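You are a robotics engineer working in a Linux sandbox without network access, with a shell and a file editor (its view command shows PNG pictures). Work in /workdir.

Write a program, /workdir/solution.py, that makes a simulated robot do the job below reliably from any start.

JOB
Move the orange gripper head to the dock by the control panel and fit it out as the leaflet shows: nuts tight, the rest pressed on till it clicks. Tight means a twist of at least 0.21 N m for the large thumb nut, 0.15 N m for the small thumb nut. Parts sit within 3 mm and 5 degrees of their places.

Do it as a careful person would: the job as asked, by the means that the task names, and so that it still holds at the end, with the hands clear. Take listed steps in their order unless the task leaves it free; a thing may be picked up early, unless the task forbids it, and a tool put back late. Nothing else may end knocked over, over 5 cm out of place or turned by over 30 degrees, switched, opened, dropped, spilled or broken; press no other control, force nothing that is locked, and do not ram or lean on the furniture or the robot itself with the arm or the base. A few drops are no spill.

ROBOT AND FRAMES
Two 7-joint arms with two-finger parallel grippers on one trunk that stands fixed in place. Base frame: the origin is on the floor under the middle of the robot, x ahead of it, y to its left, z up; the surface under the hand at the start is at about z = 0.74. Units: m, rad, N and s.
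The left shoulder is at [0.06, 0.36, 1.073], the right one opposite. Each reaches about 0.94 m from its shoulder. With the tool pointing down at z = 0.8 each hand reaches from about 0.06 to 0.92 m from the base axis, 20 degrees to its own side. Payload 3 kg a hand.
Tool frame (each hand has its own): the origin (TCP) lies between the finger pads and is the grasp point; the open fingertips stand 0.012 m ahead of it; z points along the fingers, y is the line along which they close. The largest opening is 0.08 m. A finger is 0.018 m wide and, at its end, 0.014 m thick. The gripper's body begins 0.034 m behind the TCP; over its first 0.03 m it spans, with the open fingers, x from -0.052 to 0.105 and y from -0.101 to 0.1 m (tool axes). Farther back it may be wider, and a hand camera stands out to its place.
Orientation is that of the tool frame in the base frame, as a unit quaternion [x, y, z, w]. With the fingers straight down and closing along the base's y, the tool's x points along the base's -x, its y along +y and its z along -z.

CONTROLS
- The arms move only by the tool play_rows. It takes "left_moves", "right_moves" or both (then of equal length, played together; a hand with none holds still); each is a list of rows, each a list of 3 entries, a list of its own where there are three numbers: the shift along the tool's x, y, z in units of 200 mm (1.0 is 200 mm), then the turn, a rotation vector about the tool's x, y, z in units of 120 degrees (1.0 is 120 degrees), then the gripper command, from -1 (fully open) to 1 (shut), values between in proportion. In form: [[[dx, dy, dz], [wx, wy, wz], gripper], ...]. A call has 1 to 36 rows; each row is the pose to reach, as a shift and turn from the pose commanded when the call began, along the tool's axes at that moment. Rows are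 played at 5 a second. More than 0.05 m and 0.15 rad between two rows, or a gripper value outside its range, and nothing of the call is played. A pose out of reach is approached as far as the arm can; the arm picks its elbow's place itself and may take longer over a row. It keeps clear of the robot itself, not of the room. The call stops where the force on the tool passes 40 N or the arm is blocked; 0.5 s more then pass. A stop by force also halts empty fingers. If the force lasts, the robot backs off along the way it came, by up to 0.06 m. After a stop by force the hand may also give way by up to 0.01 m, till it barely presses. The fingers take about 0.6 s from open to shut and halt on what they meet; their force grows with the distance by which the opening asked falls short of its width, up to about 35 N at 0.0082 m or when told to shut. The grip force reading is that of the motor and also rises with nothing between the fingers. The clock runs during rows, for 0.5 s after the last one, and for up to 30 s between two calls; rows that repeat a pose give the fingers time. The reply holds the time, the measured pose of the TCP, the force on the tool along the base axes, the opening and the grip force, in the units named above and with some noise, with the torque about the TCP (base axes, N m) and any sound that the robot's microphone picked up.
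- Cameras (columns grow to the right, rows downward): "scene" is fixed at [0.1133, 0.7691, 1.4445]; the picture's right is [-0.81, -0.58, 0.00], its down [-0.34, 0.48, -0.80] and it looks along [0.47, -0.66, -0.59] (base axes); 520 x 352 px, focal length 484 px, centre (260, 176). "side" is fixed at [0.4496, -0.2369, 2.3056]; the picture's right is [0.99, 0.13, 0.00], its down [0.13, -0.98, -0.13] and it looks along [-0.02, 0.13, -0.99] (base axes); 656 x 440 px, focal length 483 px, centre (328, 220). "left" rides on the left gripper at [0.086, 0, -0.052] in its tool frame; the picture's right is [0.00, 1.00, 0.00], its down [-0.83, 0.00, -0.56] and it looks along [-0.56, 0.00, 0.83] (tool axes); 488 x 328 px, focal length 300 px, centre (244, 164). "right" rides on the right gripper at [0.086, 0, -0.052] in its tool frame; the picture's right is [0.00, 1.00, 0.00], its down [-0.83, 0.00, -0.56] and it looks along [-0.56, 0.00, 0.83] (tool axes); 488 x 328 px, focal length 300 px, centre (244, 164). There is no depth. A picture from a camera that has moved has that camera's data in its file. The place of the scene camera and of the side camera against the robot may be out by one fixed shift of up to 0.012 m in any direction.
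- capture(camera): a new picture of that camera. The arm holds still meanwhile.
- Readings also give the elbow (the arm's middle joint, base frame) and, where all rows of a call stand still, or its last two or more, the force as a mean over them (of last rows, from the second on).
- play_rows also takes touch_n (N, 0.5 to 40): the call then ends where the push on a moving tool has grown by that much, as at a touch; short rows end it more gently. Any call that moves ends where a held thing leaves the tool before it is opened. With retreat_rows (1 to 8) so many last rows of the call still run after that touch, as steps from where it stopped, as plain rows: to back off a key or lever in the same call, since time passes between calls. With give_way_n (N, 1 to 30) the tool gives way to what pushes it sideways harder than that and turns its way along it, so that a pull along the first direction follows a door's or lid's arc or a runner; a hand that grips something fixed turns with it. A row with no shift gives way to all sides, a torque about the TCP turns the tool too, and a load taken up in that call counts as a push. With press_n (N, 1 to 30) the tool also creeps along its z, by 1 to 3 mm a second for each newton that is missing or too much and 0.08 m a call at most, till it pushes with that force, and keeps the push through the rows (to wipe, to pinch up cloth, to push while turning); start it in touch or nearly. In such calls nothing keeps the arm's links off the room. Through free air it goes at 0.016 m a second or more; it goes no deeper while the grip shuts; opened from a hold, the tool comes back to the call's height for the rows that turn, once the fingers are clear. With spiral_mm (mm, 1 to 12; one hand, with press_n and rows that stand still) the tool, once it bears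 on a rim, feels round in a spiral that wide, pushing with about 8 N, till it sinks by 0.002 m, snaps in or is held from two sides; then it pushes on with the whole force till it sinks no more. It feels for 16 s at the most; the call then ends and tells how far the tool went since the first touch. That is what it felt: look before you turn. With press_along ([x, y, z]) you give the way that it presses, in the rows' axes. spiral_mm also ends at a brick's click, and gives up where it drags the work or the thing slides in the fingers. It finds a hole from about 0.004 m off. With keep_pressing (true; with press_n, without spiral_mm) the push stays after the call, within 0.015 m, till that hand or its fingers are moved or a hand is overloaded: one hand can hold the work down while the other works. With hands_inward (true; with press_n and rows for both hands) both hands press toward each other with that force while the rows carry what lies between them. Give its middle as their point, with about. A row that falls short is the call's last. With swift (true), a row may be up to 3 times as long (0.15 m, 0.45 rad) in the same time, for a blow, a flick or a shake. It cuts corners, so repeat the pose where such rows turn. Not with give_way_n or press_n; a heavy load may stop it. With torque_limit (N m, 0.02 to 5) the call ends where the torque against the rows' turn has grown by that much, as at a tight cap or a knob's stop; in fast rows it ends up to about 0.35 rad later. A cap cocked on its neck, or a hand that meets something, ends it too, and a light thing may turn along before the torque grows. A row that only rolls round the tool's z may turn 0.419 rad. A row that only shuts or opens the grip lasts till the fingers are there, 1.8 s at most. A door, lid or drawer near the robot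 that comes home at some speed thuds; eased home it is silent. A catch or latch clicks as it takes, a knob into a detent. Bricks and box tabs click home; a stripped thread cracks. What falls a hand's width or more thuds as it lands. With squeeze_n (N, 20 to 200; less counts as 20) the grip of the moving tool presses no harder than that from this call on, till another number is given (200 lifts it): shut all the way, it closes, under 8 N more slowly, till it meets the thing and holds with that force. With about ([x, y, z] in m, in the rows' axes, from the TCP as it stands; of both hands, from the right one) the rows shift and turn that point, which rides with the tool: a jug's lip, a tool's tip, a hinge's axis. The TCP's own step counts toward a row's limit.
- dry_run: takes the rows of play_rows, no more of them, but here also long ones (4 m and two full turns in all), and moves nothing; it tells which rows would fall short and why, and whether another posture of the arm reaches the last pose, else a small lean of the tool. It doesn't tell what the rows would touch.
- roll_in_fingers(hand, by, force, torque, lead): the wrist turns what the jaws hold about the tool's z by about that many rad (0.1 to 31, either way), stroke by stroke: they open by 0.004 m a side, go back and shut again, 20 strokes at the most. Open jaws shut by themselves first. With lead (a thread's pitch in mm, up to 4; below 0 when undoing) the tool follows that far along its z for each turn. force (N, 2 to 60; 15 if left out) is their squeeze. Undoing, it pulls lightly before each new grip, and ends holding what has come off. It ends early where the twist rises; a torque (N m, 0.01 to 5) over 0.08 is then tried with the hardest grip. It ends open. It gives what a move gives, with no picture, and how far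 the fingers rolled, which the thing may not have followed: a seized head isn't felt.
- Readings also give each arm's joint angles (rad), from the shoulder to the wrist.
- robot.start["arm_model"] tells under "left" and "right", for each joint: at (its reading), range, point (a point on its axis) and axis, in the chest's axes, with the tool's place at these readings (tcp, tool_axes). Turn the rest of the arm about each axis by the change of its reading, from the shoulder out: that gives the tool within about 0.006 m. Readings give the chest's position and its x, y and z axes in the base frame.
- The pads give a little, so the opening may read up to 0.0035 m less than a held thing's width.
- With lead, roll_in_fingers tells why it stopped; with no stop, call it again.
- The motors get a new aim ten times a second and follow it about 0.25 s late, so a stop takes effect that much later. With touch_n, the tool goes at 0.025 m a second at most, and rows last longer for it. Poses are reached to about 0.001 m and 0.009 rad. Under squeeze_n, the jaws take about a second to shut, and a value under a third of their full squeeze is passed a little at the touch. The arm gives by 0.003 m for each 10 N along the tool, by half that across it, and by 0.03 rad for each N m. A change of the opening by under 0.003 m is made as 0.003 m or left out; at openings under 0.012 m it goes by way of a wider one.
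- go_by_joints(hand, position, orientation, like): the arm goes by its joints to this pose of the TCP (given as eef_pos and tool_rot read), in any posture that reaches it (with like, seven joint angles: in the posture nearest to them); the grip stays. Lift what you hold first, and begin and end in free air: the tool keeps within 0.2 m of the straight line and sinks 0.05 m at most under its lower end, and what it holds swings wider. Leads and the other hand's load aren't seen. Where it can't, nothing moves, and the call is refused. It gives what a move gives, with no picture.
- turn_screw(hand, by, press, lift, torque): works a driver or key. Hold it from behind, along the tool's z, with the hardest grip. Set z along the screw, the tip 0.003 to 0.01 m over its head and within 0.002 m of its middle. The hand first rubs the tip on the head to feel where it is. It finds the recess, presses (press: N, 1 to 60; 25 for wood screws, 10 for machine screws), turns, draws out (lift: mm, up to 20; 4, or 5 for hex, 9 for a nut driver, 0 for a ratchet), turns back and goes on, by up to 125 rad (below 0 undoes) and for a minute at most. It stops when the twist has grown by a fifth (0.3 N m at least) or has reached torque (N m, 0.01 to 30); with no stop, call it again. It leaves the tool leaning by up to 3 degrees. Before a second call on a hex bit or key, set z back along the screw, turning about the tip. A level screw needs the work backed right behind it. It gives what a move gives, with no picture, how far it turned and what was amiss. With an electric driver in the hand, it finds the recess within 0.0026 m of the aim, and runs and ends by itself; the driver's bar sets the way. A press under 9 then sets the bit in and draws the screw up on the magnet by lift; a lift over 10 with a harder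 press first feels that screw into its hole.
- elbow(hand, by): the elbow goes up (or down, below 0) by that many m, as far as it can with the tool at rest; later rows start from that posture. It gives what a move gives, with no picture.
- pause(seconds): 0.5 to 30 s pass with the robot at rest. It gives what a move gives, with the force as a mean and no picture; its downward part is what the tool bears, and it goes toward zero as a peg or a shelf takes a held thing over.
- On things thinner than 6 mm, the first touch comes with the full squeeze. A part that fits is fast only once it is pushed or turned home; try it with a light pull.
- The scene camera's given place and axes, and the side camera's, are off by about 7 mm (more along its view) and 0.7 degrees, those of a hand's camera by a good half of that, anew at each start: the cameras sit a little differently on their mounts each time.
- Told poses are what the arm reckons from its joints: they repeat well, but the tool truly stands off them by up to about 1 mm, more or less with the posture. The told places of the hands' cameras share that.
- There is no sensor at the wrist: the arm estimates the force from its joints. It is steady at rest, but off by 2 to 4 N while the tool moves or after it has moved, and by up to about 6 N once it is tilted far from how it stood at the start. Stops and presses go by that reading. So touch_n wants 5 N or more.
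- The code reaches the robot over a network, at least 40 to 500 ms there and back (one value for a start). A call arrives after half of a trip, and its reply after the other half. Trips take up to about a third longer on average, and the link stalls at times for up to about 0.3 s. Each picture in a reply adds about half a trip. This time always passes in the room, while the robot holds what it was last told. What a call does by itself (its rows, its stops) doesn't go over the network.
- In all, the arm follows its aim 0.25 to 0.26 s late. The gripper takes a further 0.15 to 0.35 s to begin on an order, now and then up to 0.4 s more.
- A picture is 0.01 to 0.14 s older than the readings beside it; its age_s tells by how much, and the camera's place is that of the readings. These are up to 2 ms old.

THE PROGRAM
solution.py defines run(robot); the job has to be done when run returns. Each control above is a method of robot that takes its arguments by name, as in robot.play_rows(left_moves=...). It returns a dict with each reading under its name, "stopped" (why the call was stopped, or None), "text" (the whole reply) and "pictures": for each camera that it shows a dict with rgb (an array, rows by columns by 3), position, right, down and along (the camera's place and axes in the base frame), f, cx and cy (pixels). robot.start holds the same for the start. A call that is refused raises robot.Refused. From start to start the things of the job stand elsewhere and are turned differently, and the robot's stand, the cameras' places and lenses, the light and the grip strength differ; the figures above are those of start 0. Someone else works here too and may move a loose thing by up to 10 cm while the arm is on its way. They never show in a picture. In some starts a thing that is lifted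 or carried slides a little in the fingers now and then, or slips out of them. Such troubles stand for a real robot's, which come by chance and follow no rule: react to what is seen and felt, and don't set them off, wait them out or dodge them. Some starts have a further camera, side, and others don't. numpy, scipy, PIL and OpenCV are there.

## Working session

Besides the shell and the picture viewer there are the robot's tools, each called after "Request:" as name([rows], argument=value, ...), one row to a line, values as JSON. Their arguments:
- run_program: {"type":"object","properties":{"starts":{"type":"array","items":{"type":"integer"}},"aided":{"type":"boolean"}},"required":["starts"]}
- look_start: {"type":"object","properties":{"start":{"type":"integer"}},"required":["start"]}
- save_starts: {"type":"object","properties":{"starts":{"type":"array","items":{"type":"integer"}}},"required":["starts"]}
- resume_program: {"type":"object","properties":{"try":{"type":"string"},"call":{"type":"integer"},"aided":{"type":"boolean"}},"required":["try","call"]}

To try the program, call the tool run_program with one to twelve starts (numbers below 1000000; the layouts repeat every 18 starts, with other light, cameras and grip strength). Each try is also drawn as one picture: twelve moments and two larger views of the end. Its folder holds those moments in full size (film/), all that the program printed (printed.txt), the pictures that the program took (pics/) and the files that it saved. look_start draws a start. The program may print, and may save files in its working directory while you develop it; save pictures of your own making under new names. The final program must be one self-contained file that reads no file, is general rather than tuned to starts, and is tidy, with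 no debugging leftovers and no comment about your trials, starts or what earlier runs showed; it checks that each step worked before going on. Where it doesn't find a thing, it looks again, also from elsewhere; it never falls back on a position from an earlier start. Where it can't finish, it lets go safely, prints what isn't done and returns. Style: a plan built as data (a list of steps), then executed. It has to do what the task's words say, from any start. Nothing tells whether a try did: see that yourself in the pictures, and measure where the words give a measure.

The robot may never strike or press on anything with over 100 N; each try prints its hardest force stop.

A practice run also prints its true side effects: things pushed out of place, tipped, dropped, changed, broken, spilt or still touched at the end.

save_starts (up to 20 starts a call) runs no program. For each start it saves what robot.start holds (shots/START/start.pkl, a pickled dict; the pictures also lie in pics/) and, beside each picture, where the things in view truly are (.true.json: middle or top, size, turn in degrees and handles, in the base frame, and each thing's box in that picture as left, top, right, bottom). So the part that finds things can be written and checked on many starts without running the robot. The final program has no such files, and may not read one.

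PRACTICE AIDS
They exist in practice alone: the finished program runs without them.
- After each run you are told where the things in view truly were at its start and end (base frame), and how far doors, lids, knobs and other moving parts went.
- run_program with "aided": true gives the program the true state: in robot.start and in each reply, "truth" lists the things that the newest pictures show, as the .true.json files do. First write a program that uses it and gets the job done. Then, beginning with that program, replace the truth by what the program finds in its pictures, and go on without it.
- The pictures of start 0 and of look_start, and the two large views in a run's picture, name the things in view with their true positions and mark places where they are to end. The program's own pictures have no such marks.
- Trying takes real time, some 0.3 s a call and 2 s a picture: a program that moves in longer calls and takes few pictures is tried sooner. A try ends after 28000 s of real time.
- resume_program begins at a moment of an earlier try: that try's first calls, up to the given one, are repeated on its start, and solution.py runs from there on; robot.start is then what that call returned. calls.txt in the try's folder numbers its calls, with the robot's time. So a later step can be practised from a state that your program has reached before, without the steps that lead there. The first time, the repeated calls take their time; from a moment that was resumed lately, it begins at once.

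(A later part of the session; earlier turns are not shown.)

Request:
run_program(starts=[72,73,76,78], aided=true)

```text
start 72: the program ran to its end; ended at 1306 s after 618 calls; force stops 0; side effects: gr lock1 on the floor; gr nut0 is still touched; picture: runs/017_start72/film.png
truly, at the start (base frame, m): orange gripper head middle [0.412, 0.198, 0.795], turned 31.0 degrees; gripper finger middle [0.629, -0.243, 0.754], turned 71.0 degrees; gripper finger middle [0.563, -0.459, 0.754], turned 64.0 degrees; large thumb nut middle [0.33, -0.229, 0.75], turned 118.0 degrees; large thumb nut middle [0.381, -0.331, 0.75], turned 168.0 degrees; small thumb nut middle [0.528, -0.267, 0.749], turned 7.0 degrees; small thumb nut middle [0.463, -0.372, 0.749], turned 95.0 degrees; yellow part pusher middle [0.375, -0.004, 0.76], turned 165.0 degrees; black finger tip middle [0.463, -0.507, 0.757], turned -161.0 degrees; black finger tip middle [0.443, -0.265, 0.757], turned 82.0 degrees; black finger tip middle [0.404, -0.122, 0.757], turned 124.0 degrees; black finger tip middle [0.56, -0.558, 0.757], turned -89.0 degrees; blue air coupling middle [0.636, -0.438, 0.757], turned 41.0 degrees; blue air coupling middle [0.793, -0.269, 0.757], turned 155.0 degrees
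truly, at the end (base frame, m): orange gripper head middle [0.529, -0.06, 0.803], turned 90.0 degrees; gripper finger middle [0.629, -0.243, 0.754], turned 71.0 degrees; gripper finger middle [0.553, -0.48, 0.754], turned 59.0 degrees; large thumb nut middle [0.33, -0.229, 0.75], turned 118.0 degrees; large thumb nut middle [0.447, 0.05, 0.015], turned 52.0 degrees; small thumb nut middle [0.359, 0.5, 1.045], turned 108.0 degrees; small thumb nut middle [0.373, 0.091, 0.749], turned -110.0 degrees; yellow part pusher middle [0.352, 0.246, 0.76], turned -43.0 degrees; black finger tip middle [0.463, -0.507, 0.757], turned -161.0 degrees; black finger tip middle [0.351, 0.17, 0.757], turned -161.0 degrees; black finger tip middle [0.404, -0.122, 0.757], turned 124.0 degrees; black finger tip middle [0.56, -0.558, 0.757], turned -89.0 degrees; blue air coupling middle [0.434, -0.252, 0.757], turned -92.0 degrees; blue air coupling middle [0.793, -0.269, 0.757], turned 155.0 degrees
small thumb nu [ 0.521 -0.298  0.751] 90 [([0.52, -0.298, 0.751], 90)]
small thumb nu [0.373 0.091 0.749] 0 [([0.373, 0.091, 0.749], 0)]
black finger t [ 0.518 -0.301  0.748] 89 [([0.517, -0.3, 0.748], 90)]
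black finger t [ 0.411 -0.23   0.757] 180 [([0.411, -0.23, 0.757], 180)]
black finger t [ 0.491 -0.35   0.748] 90 [([0.491, -0.35, 0.748], 90)]
black finger t [0.351 0.17  0.757] 0 [([0.351, 0.17, 0.757], 0)]
gripper finger [ 0.553 -0.48   0.754] 0 [([0.553, -0.48, 0.754], 0)]
262 t=543 trouble the hand was stopped on its way
351 t=679 trouble no large thumb nut was found
large thumb nu [ 0.53  -0.264  0.749] 0 []
362 t=699 trouble the hand was stopped on its way
blue air coupl [ 0.633 -0.388  0.749] 90 [([0.634, -0.387, 0.749], 90)]
blue air coupl [ 0.434 -0.253  0.757] 0 [([0.434, -0.252, 0.757], 0)]
yellow part pu [0.405 0.012 0.76 ] 177 [([0.404, 0.012, 0.76], 180)]
yellow part pu [0.415 0.422 0.752] 79 [([0.415, 0.422, 0.753], 77)]
yellow part pu [0.352 0.246 0.76 ] 0 [([0.352, 0.246, 0.76], 0)]
small thumb nu [ 0.323 -0.075  0.748] 175 [([0.324, -0.075, 0.749], 180)]
545 t=1079 trouble the hand was stopped on its way
small thumb nu [ 0.365 -0.049  0.751] 88 [([0.365, -0.049, 0.751], 90)]
575 t=1150 trouble the hand was stopped on its way
small thumb nu [ 0.398 -0.022  0.749] 176 [([0.398, -0.022, 0.749], 180)]
601 t=1202 trouble the hand cannot get there
601 t=1202 trouble GAVE UP the hand cannot get there
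605 t=1226 trouble the hand cannot get there
609 t=1251 trouble the hand cannot get there
613 t=1276 trouble the hand cannot get there
613 t=1276 trouble GAVE UP the hand cannot get there
618 t=1306 end

start 73: the program ran to its end; ended at 1141 s after 511 calls; force stops 0; side effects: none; picture: runs/017_start73/film.png
truly, at the start (base frame, m): orange gripper head middle [0.483, 0.422, 0.794], turned -20.0 degrees; gripper finger middle [0.633, -0.101, 0.754], turned -163.0 degrees; gripper finger middle [0.673, -0.272, 0.754], turned 154.0 degrees; large thumb nut middle [0.442, -0.075, 0.75], turned -129.0 degrees; large thumb nut middle [0.356, -0.049, 0.75], turned -171.0 degrees; small thumb nut middle [0.46, -0.156, 0.749], turned -73.0 degrees; small thumb nut middle [0.597, -0.221, 0.749], turned -78.0 degrees; yellow part pusher middle [0.438, 0.215, 0.76], turned 32.0 degrees; black finger tip middle [0.424, -0.505, 0.757], turned -40.0 degrees; black finger tip middle [0.653, -0.186, 0.757], turned -12.0 degrees; black finger tip middle [0.621, -0.377, 0.757], turned 136.0 degrees; black finger tip middle [0.555, -0.395, 0.757], turned 28.0 degrees; blue air coupling middle [0.49, -0.196, 0.757], turned -96.0 degrees; blue air coupling middle [0.502, -0.329, 0.757], turned -177.0 degrees; leaflet middle [0.826, 0.391, 0.873], turned -100.0 degrees
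truly, at the end (base frame, m): orange gripper head middle [0.531, 0.04, 0.803], turned -90.0 degrees; gripper finger middle [0.634, -0.101, 0.754], turned -163.0 degrees; gripper finger middle [0.675, -0.156, 0.748], turned 31.0 degrees; large thumb nut middle [0.423, -0.075, 0.75], turned 176.0 degrees; large thumb nut middle [0.356, -0.049, 0.75], turned -171.0 degrees; small thumb nut middle [0.491, 0.099, 0.771], turned -89.0 degrees; small thumb nut middle [0.394, -0.23, 0.749], turned -105.0 degrees; yellow part pusher middle [0.37, 0.091, 0.76], turned 1.0 degrees; black finger tip middle [0.424, -0.505, 0.757], turned -40.0 degrees; black finger tip middle [0.393, -0.327, 0.757], turned 71.0 degrees; black finger tip middle [0.635, -0.427, 0.748], turned -28.0 degrees; black finger tip middle [0.555, -0.395, 0.757], turned 28.0 degrees; blue air coupling middle [0.49, -0.196, 0.757], turned -96.0 degrees; blue air coupling middle [0.495, -0.31, 0.757], turned 115.0 degrees
small thumb nu [ 0.558 -0.328  0.75 ] 90 [([0.559, -0.327, 0.751], 90)]
small thumb nu [ 0.393 -0.231  0.749] 0 [([0.394, -0.23, 0.749], 0)]
black finger t [ 0.672 -0.15   0.748] 90 [([0.673, -0.15, 0.748], 90)]
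148 t=290 trouble the black finger tip could not be got at
black finger t [ 0.672 -0.151  0.747] 88 [([0.673, -0.15, 0.748], 90)]
162 t=319 trouble the black finger tip is not between the fingers
black finger t [ 0.603 -0.188  0.747] 90 [([0.603, -0.187, 0.748], 90)]
black finger t [ 0.392 -0.327  0.757] 0 [([0.393, -0.327, 0.757], 0)]
gripper finger [ 0.646 -0.38   0.764] 90 [([0.647, -0.379, 0.765], 90)]
gripper finger [ 0.591 -0.208  0.764] 91 [([0.592, -0.207, 0.765], 90)]
294 t=643 trouble the hand was stopped on its way
gripper finger [ 0.682 -0.153  0.767] 36 [([0.674, -0.156, 0.748], 160)]
317 t=698 trouble the gripper finger could not be got at
gripper finger [ 0.633 -0.102  0.754] 0 [([0.634, -0.101, 0.754], 0)]
325 t=710 trouble no move
325 t=710 trouble GAVE UP no move
large thumb nu [ 0.422 -0.076  0.75 ] 0 [([0.423, -0.075, 0.75], 0)]
blue air coupl [ 0.589 -0.275  0.749] 90 [([0.592, -0.272, 0.749], 90)]
blue air coupl [ 0.494 -0.311  0.757] 0 [([0.495, -0.31, 0.757], 0)]
yellow part pu [0.594 0.165 0.754] 78 [([0.595, 0.165, 0.753], 77)]
yellow part pu [0.365 0.194 0.753] 77 [([0.365, 0.193, 0.753], 77)]
yellow part pu [0.37  0.091 0.76 ] 0 [([0.37, 0.091, 0.76], 0)]
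small thumb nu [0.491 0.099 0.771] 94 [([0.491, 0.099, 0.771], 90)]
509 t=1128 trouble the small thumb nut is not between the fingers
small thumb nu [ 0.358 -0.055  0.749] 0 []
gripper finger [ 0.358 -0.055  0.749] 0 []
509 t=1128 trouble no move
gripper finger [ 0.358 -0.055  0.749] 0 []
509 t=1128 trouble no move
gripper finger [ 0.358 -0.055  0.749] 0 []
509 t=1128 trouble no move
509 t=1128 trouble GAVE UP no move
511 t=1141 end

start 76: the program ran to its end; ended at 993 s after 491 calls; force stops 0; side effects: none; picture: runs/017_start76/film.png
truly, at the start (base frame, m): orange gripper head middle [0.638, 0.252, 0.792], turned 7.0 degrees; gripper finger middle [0.588, -0.271, 0.754], turned 46.0 degrees; gripper finger middle [0.6, -0.424, 0.754], turned 132.0 degrees; large thumb nut middle [0.412, -0.156, 0.75], turned -63.0 degrees; large thumb nut middle [0.388, -0.219, 0.75], turned 33.0 degrees; small thumb nut middle [0.584, -0.083, 0.749], turned 134.0 degrees; small thumb nut middle [0.505, -0.159, 0.749], turned -89.0 degrees; yellow part pusher middle [0.701, 0.078, 0.76], turned -121.0 degrees; black finger tip middle [0.422, -0.362, 0.757], turned -106.0 degrees; black finger tip middle [0.663, -0.275, 0.757], turned 110.0 degrees; black finger tip middle [0.692, -0.375, 0.757], turned 27.0 degrees; black finger tip middle [0.42, 0.043, 0.757], turned 121.0 degrees; blue air coupling middle [0.465, -0.223, 0.757], turned -146.0 degrees; blue air coupling middle [0.68, -0.111, 0.757], turned -45.0 degrees; notebook middle [0.9, -0.3, 0.746], turned -82.0 degrees; two-way radio middle [0.95, -0.46, 0.832], turned -105.0 degrees
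truly, at the end (base frame, m): orange gripper head middle [0.581, 0.04, 0.803], turned -90.0 degrees; gripper finger middle [0.487, 0.011, 0.774], turned 112.0 degrees; gripper finger middle [0.6, -0.424, 0.754], turned 132.0 degrees; large thumb nut middle [0.396, -0.143, 0.75], turned -174.0 degrees; large thumb nut middle [0.388, -0.219, 0.75], turned 33.0 degrees; small thumb nut middle [0.522, -0.146, 0.75], turned -99.0 degrees; small thumb nut middle [0.505, -0.16, 0.749], turned -91.0 degrees; yellow part pusher middle [0.41, 0.269, 0.76], turned 7.0 degrees; black finger tip middle [0.412, -0.052, 0.757], turned 138.0 degrees; black finger tip middle [0.663, -0.275, 0.757], turned 110.0 degrees; black finger tip middle [0.692, -0.375, 0.757], turned 27.0 degrees; black finger tip middle [0.42, 0.043, 0.757], turned 121.0 degrees; blue air coupling middle [0.474, -0.248, 0.757], turned -115.0 degrees; blue air coupling middle [0.68, -0.111, 0.757], turned -45.0 degrees
84 t=146 trouble the small thumb nut is not where it was
small thumb nu [ 0.52  -0.145  0.749] 90 [([0.52, -0.144, 0.75], 90), ([0.505, -0.16, 0.749], 0)]
127 t=229 trouble the small thumb nut is not between the fingers
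small thumb nu [ 0.52  -0.145  0.749] 89 [([0.52, -0.144, 0.75], 90), ([0.505, -0.16, 0.749], 0)]
141 t=258 trouble the small thumb nut is not between the fingers
small thumb nu [ 0.52  -0.145  0.749] 89 [([0.52, -0.144, 0.75], 90), ([0.505, -0.16, 0.749], 0)]
155 t=287 trouble the small thumb nut is not between the fingers
155 t=287 trouble GAVE UP the small thumb nut is not between the fingers
black finger t [ 0.495 -0.342  0.747] 90 [([0.495, -0.342, 0.748], 90)]
black finger t [0.433 0.189 0.747] 90 [([0.433, 0.188, 0.748], 90)]
black finger t [ 0.412 -0.052  0.757] 0 [([0.412, -0.052, 0.757], 0)]
gripper finger [ 0.577 -0.294  0.754] 0 [([0.577, -0.293, 0.754], 0)]
large thumb nu [ 0.396 -0.143  0.75 ] 0 [([0.396, -0.143, 0.75], 0)]
blue air coupl [ 0.511 -0.285  0.748] 90 [([0.511, -0.285, 0.749], 90)]
blue air coupl [ 0.425 -0.358  0.748] 90 [([0.425, -0.358, 0.749], 90)]
blue air coupl [ 0.474 -0.248  0.757] 0 [([0.474, -0.248, 0.757], 0)]
yellow part pu [0.719 0.042 0.754] 78 [([0.718, 0.042, 0.753], 77)]
yellow part pu [0.428 0.192 0.753] 78 [([0.427, 0.192, 0.753], 77)]
yellow part pu [0.41  0.269 0.76 ] 0 [([0.41, 0.269, 0.76], 0)]
425 t=841 trouble the small thumb nut could not be got at
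small thumb nu [ 0.52  -0.143  0.749] 92 [([0.52, -0.144, 0.75], 90), ([0.505, -0.16, 0.749], 0)]
440 t=874 trouble the small thumb nut could not be got at
small thumb nu [ 0.504 -0.162  0.751] 94 [([0.52, -0.144, 0.75], 90), ([0.505, -0.16, 0.749], 0)]
455 t=908 trouble the small thumb nut could not be got at
small thumb nu [ 0.504 -0.16   0.751] 94 [([0.522, -0.146, 0.75], 90), ([0.505, -0.16, 0.749], 0)]
470 t=938 trouble the small thumb nut is not between the fingers
470 t=938 trouble GAVE UP the small thumb nut is not between the fingers
gripper finger [0.486 0.012 0.773] 1 [([0.487, 0.011, 0.774], 0)]
489 t=978 trouble no move
gripper finger [0.486 0.012 0.773] 1 [([0.487, 0.011, 0.774], 0)]
489 t=978 trouble no move
gripper finger [0.486 0.012 0.773] 1 [([0.487, 0.011, 0.774], 0)]
489 t=978 trouble no move
489 t=978 trouble GAVE UP no move
491 t=993 end

start 78: the program ran to its end; ended at 1474 s after 752 calls; force stops 0; side effects: gr lock1 on the floor; gr nut1 on the floor; picture: runs/017_start78/film.png
truly, at the start (base frame, m): orange gripper head middle [0.617, 0.302, 0.792], turned 96.0 degrees; gripper finger middle [0.544, -0.078, 0.754], turned 8.0 degrees; gripper finger middle [0.474, -0.393, 0.754], turned 133.0 degrees; large thumb nut middle [0.381, 0.089, 0.75], turned 71.0 degrees; large thumb nut middle [0.376, -0.069, 0.75], turned 21.0 degrees; small thumb nut middle [0.367, 0.023, 0.749], turned -93.0 degrees; small thumb nut middle [0.352, -0.124, 0.749], turned 104.0 degrees; yellow part pusher middle [0.475, 0.323, 0.76], turned 64.0 degrees; black finger tip middle [0.532, -0.288, 0.757], turned -54.0 degrees; black finger tip middle [0.501, -0.156, 0.757], turned -17.0 degrees; black finger tip middle [0.387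, -0.312, 0.757], turned 58.0 degrees; black finger tip middle [0.603, -0.181, 0.757], turned 105.0 degrees; blue air coupling middle [0.406, -0.226, 0.757], turned 90.0 degrees; blue air coupling middle [0.598, -0.433, 0.757], turned -32.0 degrees; notebook middle [0.85, -0.25, 0.746], turned -82.0 degrees
truly, at the end (base frame, m): orange gripper head middle [0.53, 0.089, 0.803], turned 90.0 degrees; gripper finger middle [0.39, -0.191, 0.754], turned -120.0 degrees; gripper finger middle [0.474, -0.393, 0.754], turned 133.0 degrees; large thumb nut middle [0.379, 0.089, 0.75], turned 74.0 degrees; large thumb nut middle [-0.075, -1.364, 0.015], turned 82.0 degrees; small thumb nut middle [0.51, -0.21, 0.749], turned 119.0 degrees; small thumb nut middle [0.319, -0.05, 0.011], turned -97.0 degrees; yellow part pusher middle [0.469, -0.108, 0.76], turned -7.0 degrees; black finger tip middle [0.57, -0.358, 0.748], turned -140.0 degrees; black finger tip middle [0.466, -0.172, 0.748], turned -113.0 degrees; black finger tip middle [0.387, -0.312, 0.757], turned 58.0 degrees; black finger tip middle [0.603, -0.181, 0.757], turned 105.0 degrees; blue air coupling middle [0.372, -0.091, 0.757], turned 157.0 degrees; blue air coupling middle [0.598, -0.433, 0.757], turned -32.0 degrees
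54 t=80 trouble the gripper finger is not between the fingers
87 t=161 trouble the hand was stopped on its way
small thumb nu [0.474 0.323 0.76 ] 0 []
black finger t [ 0.571 -0.357  0.748] 90 [([0.57, -0.358, 0.748], 90)]
160 t=300 trouble the black finger tip could not be got at
256 t=449 trouble no black finger tip was found
black finger t [ 0.605 -0.18   0.757] 0 [([0.603, -0.181, 0.757], 0)]
gripper finger [ 0.436 -0.134  0.765] 90 [([0.437, -0.134, 0.765], 90)]
gripper finger [0.371 0.247 0.754] 0 [([0.371, 0.247, 0.754], 0)]
517 t=998 trouble no large thumb nut was found
large thumb nu [0.381 0.089 0.75 ] 0 [([0.381, 0.089, 0.75], 0)]
blue air coupl [ 0.329 -0.189  0.749] 90 [([0.326, -0.188, 0.749], 90)]
blue air coupl [ 0.372 -0.091  0.757] 0 [([0.372, -0.091, 0.757], 0)]
yellow part pu [0.4   0.209 0.753] 78 [([0.4, 0.209, 0.753], 77)]
yellow part pu [ 0.469 -0.107  0.76 ] 0 [([0.469, -0.108, 0.76], 0)]
small thumb nu [0.415 0.167 0.751] 93 [([0.415, 0.167, 0.751], 90)]
small thumb nu [ 0.396 -0.185  0.75 ] 93 [([0.396, -0.185, 0.75], 90)]
small thumb nu [ 0.511 -0.21   0.749] 0 [([0.51, -0.21, 0.749], 0)]
gripper finger [0.416 0.055 0.765] 33 [([0.416, 0.055, 0.765], 32)]
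gripper finger [ 0.39  -0.19   0.754] 0 []
752 t=1474 end
```

```bash
cd /workdir; ls; wc -l src/*.py dev/*; ls runs 2>/dev/null | tail -5; cat dev/b.sh
```

```text
__pycache__
dev
pics
runs
shots
solution.py
src
start0
tmp
    93 src/00_head.py
   224 src/05_shapes.py
   175 src/10_arm.py
   231 src/20_vision.py
   125 src/30_find.py
    90 src/35_fallen.py
   158 src/40_bench.py
    58 src/45_plan.py
   253 src/47_choose.py
   495 src/50_job.py
     2 dev/b.sh
    45 dev/base.py
    10 dev/calls.py
     3 dev/ctx.sh
    46 dev/drops.py
    14 dev/e1.py
    23 dev/e2.py
    26 dev/e3.py
    13 dev/e4.py
    67 dev/e5.py
    23 dev/e6.py
    12 dev/e7.py
    13 dev/fast.py
    79 dev/geo.py
    21 dev/mont.py
    54 dev/off.py
    14 dev/pic.py
    44 dev/rec.py
     6 dev/state.py
    47 dev/x.py
  2464 total
016_start70
017_start72
017_start73
017_start76
017_start78
#!/bin/bash
cd /workdir; cat src/*.py dev/rec.py "$@" > solution.py; python3 -m py_compile solution.py && echo built
```

```bash
cd /workdir; cat src/00_head.py src/05_shapes.py src/10_arm.py
```

```text
"""Mount the orange gripper head on the dock and fit it out as the leaflet shows.

Both hand cameras are first calibrated on the dock's yellow marks. Every part is
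then found by colour, measured by fitting its edges, measured again in the fingers,
and set in its place under force control. Lengths are in metres, angles in radians,
and a pose is a 4 x 4 matrix in the base frame.
"""
import itertools
import math
from contextlib import suppress
from dataclasses import dataclass, replace
from functools import cached_property

import cv2
import numpy as np
from scipy import ndimage
from scipy.optimize import least_squares
from scipy.spatial.transform import Rotation

TABLE = 0.74
DOCK_TOP = TABLE + 0.020


class Trouble(Exception):
    """An attempt at a step did not work out."""


# ---------------------------------------------------------------- geometry

def pose(position=(0, 0, 0), rotvec=(0, 0, 0)):
    result = np.eye(4)
    result[:3, :3] = Rotation.from_rotvec(np.array(rotvec, float)).as_matrix()
    result[:3, 3] = position
    return result


def level(x, y, z, yaw=0.0):
    return pose((x, y, z), (0, 0, yaw))


def raised(frame, height):
    return level(0, 0, height) @ frame


def at_height(frame, z):
    return raised(frame, z - frame[2, 3])


def apply(frame, points):
    return np.asarray(points) @ frame[:3, :3].T + frame[:3, 3]


def inverse(frame):
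    return np.linalg.inv(frame)


def rotvec_of(frame):
    return Rotation.from_matrix(frame[:3, :3]).as_rotvec()


def yaw_of(frame):
    return math.atan2(-frame[0, 1], frame[1, 1])


def tilt_of(frame):
    """The angle between the frame's z axis and the vertical, up or down."""
    return math.acos(min(1.0, abs(frame[2, 2])))


def wrap(angle, period=2 * math.pi):
    return (angle + period / 2) % period - period / 2


def length(vector):
    return float(np.linalg.norm(vector))


def apart(a, b):
    """The distance between two poses, seen from above."""
    return length(a[:2, 3] - b[:2, 3])


DOWN = pose(rotvec=(0, math.pi, 0))


def tool_at(x, y, z, yaw=0.0, lean=0.0):
    """The tool pointing down; at yaw 0 its camera is on the robot's side, and a lean raises the camera."""
    return level(x, y, z, yaw) @ DOWN @ pose(rotvec=(0, lean, 0))


def straightened(tool):
    return tool_at(*tool[:3, 3], yaw_of(tool))


# ---------------------------------------------------------------- shapes

# Colour weights that are high inside a thing and low beside it; ANY takes every change of colour.
ANY, DARK, YELLOW = (0, 0, 0), (-0.33, -0.33, -0.33), (0.7, 0.3, -1.0)
BLUE, ORANGE = (-0.8, -0.2, 1.0), (0.8, -0.6, -0.2)


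def millimetres(values):
    return np.array(values, float) / 1000


def block(x, y, z):
    """The corners of a box, from its ranges in mm."""
    return millimetres(list(itertools.product(x, y, z)))


def ring(radius, z, x=0, y=0, count=36):
    angles = np.linspace(0, 2 * math.pi, count, endpoint=False)
    return millimetres(np.column_stack([x + radius * np.cos(angles), y + radius * np.sin(angles),
                                        np.full(count, z)]))


def turned(*profile, x=0, y=0):
    """Points on a convex round piece, from pairs of radius and height in mm."""
    return np.vstack([ring(radius, z, x, y) for radius, z in profile])


def rounded(corners, radius):
    directions = np.array([d for d in itertools.product((-1, -0.4, 0, 0.4, 1), repeat=3) if max(map(abs, d)) == 1])
    directions = directions / np.linalg.norm(directions, axis=1, keepdims=True)
    inner = corners - np.sign(corners - corners.mean(0)) * radius / 1000
    return (inner[:, None] + directions * radius / 1000).reshape(-1, 3)


def flat(z, *corners):
    return millimetres([(x, y, z) for x, y in corners])


@dataclass(eq=False)
class Edge:
    """A closed line to look for: a flat loop (anticlockwise as it is seen) or the outline of a convex piece."""
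    points: np.ndarray
    tint: tuple
    solid: bool = False
    hidden_by: tuple = ()


@dataclass(eq=False)
class Kind:
    """A kind of part. Its frame lies in the middle of its foot, with z up.

    pieces are convex, each with a colour; the first is the one to recognise it and to grip it by.
    more_edges help to tell how it lies when it has fallen over.
    """
    name: str
    pieces: list
    colours: list
    edges: list
    width: float = 0.0
    grip_point: tuple = (0, 0, 0)
    symmetry: int = 24
    more_edges: tuple = ()

    @property
    def round(self):
        return self.symmetry > 2

    @cached_property
    def spins(self):
        """Turns about its axis that leave it looking the same."""
        return [level(0, 0, 0, 2 * math.pi * i / self.symmetry) for i in range(self.symmetry)]

    @cached_property
    def points(self):
        return np.vstack(self.pieces)

    @cached_property
    def height(self):
        return self.points[:, 2].max()

    @cached_property
    def middles(self):
        return np.array([(piece.min(0) + piece.max(0)) / 2 for piece in self.pieces])

    @cached_property
    def centre(self):
        """The middle of what it is recognised by."""
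        return self.middles[:1 if self.round else 2].mean(0)

    @cached_property
    def safe_tilt(self):
        """A tilt from which it falls back onto its foot."""
        return 0.7 * math.atan2(self.points[self.points[:, 2] == 0, 0].max(), 0.6 * self.height)


@dataclass(eq=False)
class Part:
    kind: Kind
    frame: np.ndarray
    score: float = 1.0

    @property
    def pieces(self):
        return [apply(self.frame, piece) for piece in self.kind.pieces]

    @property
    def middle(self):
        return apply(self.frame, (0, 0, self.kind.height / 2))

    @property
    def bottom(self):
        return apply(self.frame, self.kind.points)[:, 2].min()

    @property
    def upright(self):
        return self.frame[2, 2] > math.cos(0.12)

    @property
    def standing(self):
        """Whether it stands upright on the bench itself."""
        return self.upright and abs(self.frame[2, 3] - TABLE) < 0.003

    @property
    def edges(self):
        return [*self.kind.edges, *(() if self.upright else self.kind.more_edges)]


def make_nut(name, diameter, height, foot, bore):
    body, collar = turned((diameter / 2, 4), (diameter / 2, height)), turned((foot / 2, 0), (foot / 2, 4))
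    edges = [Edge(body, YELLOW, True, (collar,)), Edge(collar, YELLOW, True, (body,))]
    top, bottom = ring(bore / 2, height), ring(bore / 2, 0)[::-1]
    return Kind(name, [body, collar, top, bottom], ["yellow", "yellow", "dark", "dark"], edges,
                diameter / 1000, (0, 0, 0.019), more_edges=(Edge(top, DARK), Edge(bottom, DARK)))


def make_tip():
    body = turned((8, 0), (8, 32), (6.2, 34))
    return Kind("black finger tip", [body], ["black"], [Edge(body, DARK, True)], 0.016, (0, 0, 0.027))


def make_coupling():
    sleeve, neck, cap = turned((9, 0), (9, 25)), turned((7.5, 25), (7.5, 32)), turned((7, 32), (7, 34))
    edges = [Edge(sleeve, BLUE, True, (neck, cap)), Edge(cap, BLUE, True, (sleeve,))]
    return Kind("blue air coupling", [sleeve, neck, cap], ["blue", "any", "blue"], edges, 0.018, (0, 0, 0.029))


def make_pusher():
    cap, foot = turned((16, 30), (16, 39), (15, 40)), turned((8.5, 0), (8.5, 16))
    spring = turned((7, 16), (7, 30))
    edges = [Edge(cap, YELLOW, True, (foot, spring)), Edge(foot, DARK, True, (cap, spring))]
    return Kind("yellow part pusher", [cap, foot, spring], ["yellow", "dark", "any"], edges, 0.032, (0, 0, 0.036))


def make_finger():
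    top = flat(14, (-25, -39), (-9.5, -39), (-9.5, -11), (25, -11), (25, 11), (-9.5, 11), (-9.5, 39), (-25, 39))
    pins = tuple(turned((4, 14), (4, 28), x=-17, y=y) for y in (-30, 30))
    pieces = [block((-9.5, 25), (-11, 11), (0, 14)), block((-25, -9.5), (-39, 39), (0, 14)), *pins]
    holes = [(3, -2), (3.5, 14)]
    edges = [Edge(top, ANY, False, pins), *(Edge(ring(radius, 14, x), DARK, False, pins) for radius, x in holes)]
    more = [Edge(piece, ANY, True, tuple(other for other in pieces if other is not piece)) for piece in pieces]
    more += [Edge(ring(radius, 0, x)[::-1], DARK) for radius, x in holes]
    return Kind("gripper finger", pieces, ["any"] * 4, edges, 0.022, (0.005, 0, 0.015), 1, tuple(more))


def make_head():
    body = rounded(block((-69, 69), (-28, 28), (0, 55)), 3)
    bar = block((-16, 16), (-84, 84), (0, 8))
    ends = tuple(block((69 * s, 108 * s), (-15, 15), (0, 30)) for s in (-1, 1))
    jaws = tuple(block((14.5 * s, 69 * s), (-11, 11), (55, 61)) for s in (-1, 1))
    studs = tuple(turned((3, 61), (3, 87), x=58 * s) for s in (-1, 1))
    pins = (turned((4.5, 55), (4.5, 68)), *(turned((2.5, 61), (2.5, 68), x=42 * s) for s in (-1, 1)))
    nipples = tuple(turned((3.5, 30), (3.5, 43), x=93 * s) for s in (-1, 1))
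    edges = [Edge(body, ORANGE, True, (*jaws, *studs, *ends)),
             Edge(flat(8, (-16, -84), (16, -84), (16, 84), (-16, 84)), ANY, False, (body,))]
    edges += [Edge(ring(4.5, 8, y=68 * s), DARK, False, (body,)) for s in (-1, 1)]
    edges += [Edge(jaw, tuple(-w for w in ORANGE), True, (*studs, *pins)) for jaw in jaws]
    pieces = [body, bar, *ends, *jaws, *studs, *pins, *nipples]
    colours = ["orange"] + ["any"] * (len(pieces) - 3) + ["yellow"] * 2
    return Kind("orange gripper head", pieces, colours, edges, 0.056, (0, 0, 0.049), 2)


def make_dock():
    """The dock's frame lies in the middle of its top."""
    marks = [flat(0, (-6, -17), (6, -17), (6, 17), (-6, 17)) + middle for middle in MARK_MIDDLES]
    tabs = [block((55 * s, 85 * s), (85 * t, 104 * t), (-20, -15)) for s in (-1, 1) for t in (-1, 1)]
    pieces = [block((-95, 95), (-85, 85), (-20, 0)), *tabs, *(turned((4, 0), (4, 21), x=x) for x in (-68, 68))]
    return Kind("dock", pieces + marks, ["any"] * len(pieces) + ["yellow"] * 4,
                [Edge(mark, (0.6, 0.5, -0.3)) for mark in marks])


def make_panel():
    """The control panel, whose screen leans back; its frame lies on the bench under the screen's middle."""
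    screen = apply(pose((0, 0, 0.0885), (0, -0.89, 0)), flat(0, (-85, -130), (85, -130), (85, 130), (-85, 130)))
    pieces = [block((x, x + 5), (-131, 131), (0, min(158, 93 + 1.235 * x))) for x in range(-54, 75, 5)]
    return Kind("control panel", pieces, ["any"] * len(pieces), [Edge(screen, ANY)])


def make_tray():
    pieces = [block((-90, 90), (-62, 62), (0, 12)), block((-82, 82), (-82, 82), (0, 6)),
              *(turned((4, 12), (4, 22), x=x) for x in (-68, 68))]
    return Kind("tray", pieces, ["any"] * 4, [Edge(flat(12, (-90, -62), (90, -62), (90, 62), (-90, 62)), DARK)])


MARK_MIDDLES = millimetres(list(itertools.product((-88, 88), (-67, 67), (0,))))
DOCK, HEAD, FINGER = make_dock(), make_head(), make_finger()
PUSHER, TIP, COUPLING = make_pusher(), make_tip(), make_coupling()
LARGE_NUT = make_nut("large thumb nut", 30, 20, 20, 8)
SMALL_NUT = make_nut("small thumb nut", 21, 18, 14, 6)
SMALL_KINDS = (LARGE_NUT, SMALL_NUT, FINGER, PUSHER, TIP, COUPLING)
# The rest of the station, in the dock's frame.
FIXTURES = [Part(make_panel(), level(0.215, -0.05, -0.02)), Part(make_tray(), level(-0.03, 0.31, -0.02))]


def finger_pieces(opening):
    """The robot's own two fingers, in the tool frame."""
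    half = opening * 500
    pieces = []
    for s in (-1, 1):
        pieces.append(block((-9, 9), (half * s, (half + 14.5) * s), (-6, 12)))
        pieces.append(np.vstack([block((-9, 9), ((half + 8) * s, (half + 14.5) * s), (-6,)),
                                 block((-10, 10), ((half + 10) * s, (half + 27) * s), (-34, -24))]))
    return pieces



# ---------------------------------------------------------------- arms

CAMERA_LEAN = 0.5975
CAMERA_ON_TOOL = pose((0.0865, 0.0, -0.0526), (0, -CAMERA_LEAN, 0)) @ level(0, 0, 0, math.pi / 2)
WRIST_ON_TOOL = level(0, 0, -0.24)
SHOULDER_Z, UPPER_ARM, FOREARM, WRIST_OFFSET, FOREARM_KINK = 1.073, 0.326, 0.393, 0.088, 0.21
FULL_OPENING = 0.08
SHUT = 0.0
REACH = 0.775
WRIST_RANGE = 2.65
TRAVEL_Z = 0.95
EASY_JOINTS = [-0.28, -0.68, -0.15, 2.75, -0.11, 1.08, -0.34]


class Arm:
    """One arm with its gripper and its camera."""

    def __init__(self, robot, name):
        self.robot, self.name = robot, name
        self.side = 1 if name == "left" else -1
        self.shoulder = np.array([0.06, 0.36 * self.side])
        self.home = tool_at(0.36, 0.5 * self.side, 1.05)
        self.asked_opening = FULL_OPENING
        self.mount = np.eye(4)
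        self.bench_tones = None
        self.load, self.load_width = None, 0.0
        self.heard = ""
        self.note(robot.start)

    def note(self, reply):
        self.pose = pose(reply[self.name + "_eef_pos"],
                         Rotation.from_quat(reply[self.name + "_tool_rot"]).as_rotvec())
        self.opening = reply[self.name + "_opening"]
        self.joints = reply[self.name + "_joint angles"]
        self.heard += str(reply.get("heard", ""))
        return reply

    @property
    def carried(self):
        """The load in the base frame; self.load has it in the tool frame."""
        return Part(self.load.kind, self.pose @ self.load.frame)

    @property
    def holding(self):
        return self.load is not None and abs(self.opening - self.load_width) < 0.003

    @property
    def contorted(self):
        return abs(self.joints[4]) > 2.2 or self.joints[5] < -0.3

    def is_at(self, tool, within):
        error = inverse(tool) @ self.pose
        return length(error[:3, 3]) < within and length(rotvec_of(error)) < 0.05

    def stretch(self, tool):
        return length((tool @ WRIST_ON_TOOL)[:2, 3] - self.shoulder)

    def bearing(self, frame):
        x, y = frame[:2, 3] - self.shoulder
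        return math.atan2(y, x)

    def wrist(self, tool):
        """How far this pose turns the wrist from the middle of its range."""
        return wrap(yaw_of(tool) - self.bearing(tool) + self.side * math.pi / 4)

    def forearm(self, tool):
        """The forearm's frame for this pose, with the elbow up: x points to the wrist and z upwards."""
        wrist = tool @ WRIST_ON_TOOL
        out, down = self.stretch(tool) - WRIST_OFFSET, SHOULDER_Z - wrist[2, 3]
        span = math.hypot(out, down)
        corner = math.acos(np.clip((span ** 2 + FOREARM ** 2 - UPPER_ARM ** 2) / (2 * span * FOREARM), -1, 1))
        slope = math.atan2(down, out) + corner + FOREARM_KINK
        return level(0, 0, 0, self.bearing(wrist)) @ pose(rotvec=(0, slope, 0))

    def strain(self, tool):
        """How awkward this pose is for the arm; the tool had best bend down from the forearm, in its plane."""
        stretch, wrist = self.stretch(tool), self.wrist(tool)
        if stretch > REACH or abs(wrist) > WRIST_RANGE:
            return math.inf
        forearm = self.forearm(tool)
        _, aside, up = tool[:3, 2] @ forearm[:3, :3]
        if tilt_of(tool) > 0.1:
            x, y, _ = forearm[:3, 0] @ tool[:3, :3]
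            wrist += wrap(math.atan2(-y, -x) + self.side * math.pi / 4 - wrist)
        excesses = np.array([stretch - 0.7, abs(wrist) - WRIST_RANGE, up, abs(aside) - 0.5])
        return 0.03 * wrist ** 2 + 3 * tilt_of(tool) + np.maximum(0, excesses) @ (20, 40, 30, 30)

    def unwind(self):
        """Take up an easy posture again, at the home pose."""
        with suppress(self.robot.Refused):
            self.note(self.robot.go_by_joints(hand=self.name, position=self.home[:3, 3].tolist(), like=EASY_JOINTS,
                                              orientation=Rotation.from_matrix(self.home[:3, :3]).as_quat().tolist()))

    def rows(self, steps, **options):
        """Play steps, each a pose relative to the commanded one and an opening."""
        rows = [[(step[:3, 3] / 0.2).tolist(), (rotvec_of(step) / math.radians(120)).tolist(),
                 1 - 2 * float(opening) / FULL_OPENING] for step, opening in steps]
        self.asked_opening = steps[-1][1]
        return self.note(self.robot.play_rows(**{self.name + "_moves": rows}, **options))

    def path(self, start, goal, stride):
        """Poses on the straight line to goal, the wrist turning the way that its range allows."""
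        shift = goal[:3, 3] - start[:3, 3]
        swing = (self.wrist(goal) + self.bearing(goal)) - (self.wrist(start) + self.bearing(start))
        if abs(wrap(swing)) < 0.5:
            swing = wrap(swing)
        rest = rotvec_of(inverse(level(0, 0, 0, swing) @ start) @ goal)
        count = max(1, math.ceil(length(shift) / stride), math.ceil((abs(swing) + length(rest)) / 0.135))
        poses = []
        for part in np.arange(1, count + 1) / count:
            frame = level(0, 0, 0, swing * part) @ start @ pose(rotvec=rest * part)
            frame[:3, 3] = start[:3, 3] + shift * part
            poses.append(frame)
        return poses

    def follow(self, stops, stride=0.04, **options):
        """Move through stops, each a pose and an opening; tells whether nothing stopped the hand."""
        steps, last = [], self.pose
        for frame, opening in stops:
            steps += [(between, opening) for between in self.path(last, frame, stride)]
            last = frame
        while steps:
            back = inverse(self.pose)
            turns = [length(rotvec_of(back @ frame)) for frame, _ in steps[:36]]
            count = next((i for i, turn in enumerate(turns) if turn > 2.8), len(turns))
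            if self.rows([(back @ frame, opening) for frame, opening in steps[:count]], **options)["stopped"]:
                return False
            steps = steps[count:]
            if steps:
                steps[:1] = [(between, steps[0][1]) for between in self.path(self.pose, steps[0][0], 0.048)]
        return True

    def move(self, goal, stride=0.04, **options):
        return self.follow([(goal, self.asked_opening)], stride, **options)

    def settle(self, goal, within=0.0004):
        """Move to goal and take out what the arm falls short by."""
        for _ in range(4):
            if not self.move(goal, 0.012):
                raise Trouble("the hand met something")
            error = inverse(goal) @ self.pose
            if length(error[:2, 3]) < within and abs(error[2, 3]) < 0.0015 and length(rotvec_of(error)) < 0.008:
                return
        if length(error[:3, 3]) > 0.002 or length(rotvec_of(error)) > 0.02:
            raise Trouble("the hand cannot get there")

    def grip(self, opening):
        self.rows([(np.eye(4), opening)])

    def feel_in(self, force):
        """Push down, feeling round for the hole."""
        self.rows([(np.eye(4), self.asked_opening)] * 2, press_n=force, spiral_mm=4)

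    def press(self, force):
        self.rows([(np.eye(4), self.asked_opening)] * 12, press_n=force)

    def roll(self, angle, thread):
        """One stroke in the fingers; tells whether the twist rose."""
        reply = self.note(self.robot.roll_in_fingers(hand=self.name, by=angle, force=15, torque=1.3 * thread.torque,
                                                     lead=1000 * thread.pitch))
        self.asked_opening = self.opening
        return "twist" in (reply["stopped"] or "")

    def aimed_at(self, point, distance, yaw, lean):
        """The tool pose whose camera has the point in its middle, pulled within reach."""
        tool = tool_at(0, 0, 0, yaw, lean)
        tool[:3, 3] = np.asarray(point) - apply(tool @ CAMERA_ON_TOOL, (0, 0, distance))
        excess = max(0.0, self.stretch(tool) - (REACH - 0.04))
        bearing = self.bearing(tool @ WRIST_ON_TOOL)
        return level(-excess * math.cos(bearing), -excess * math.sin(bearing), 0) @ tool

    def look(self):
        return Shot(self.robot.capture(camera=self.name)["pictures"][self.name], self)
```

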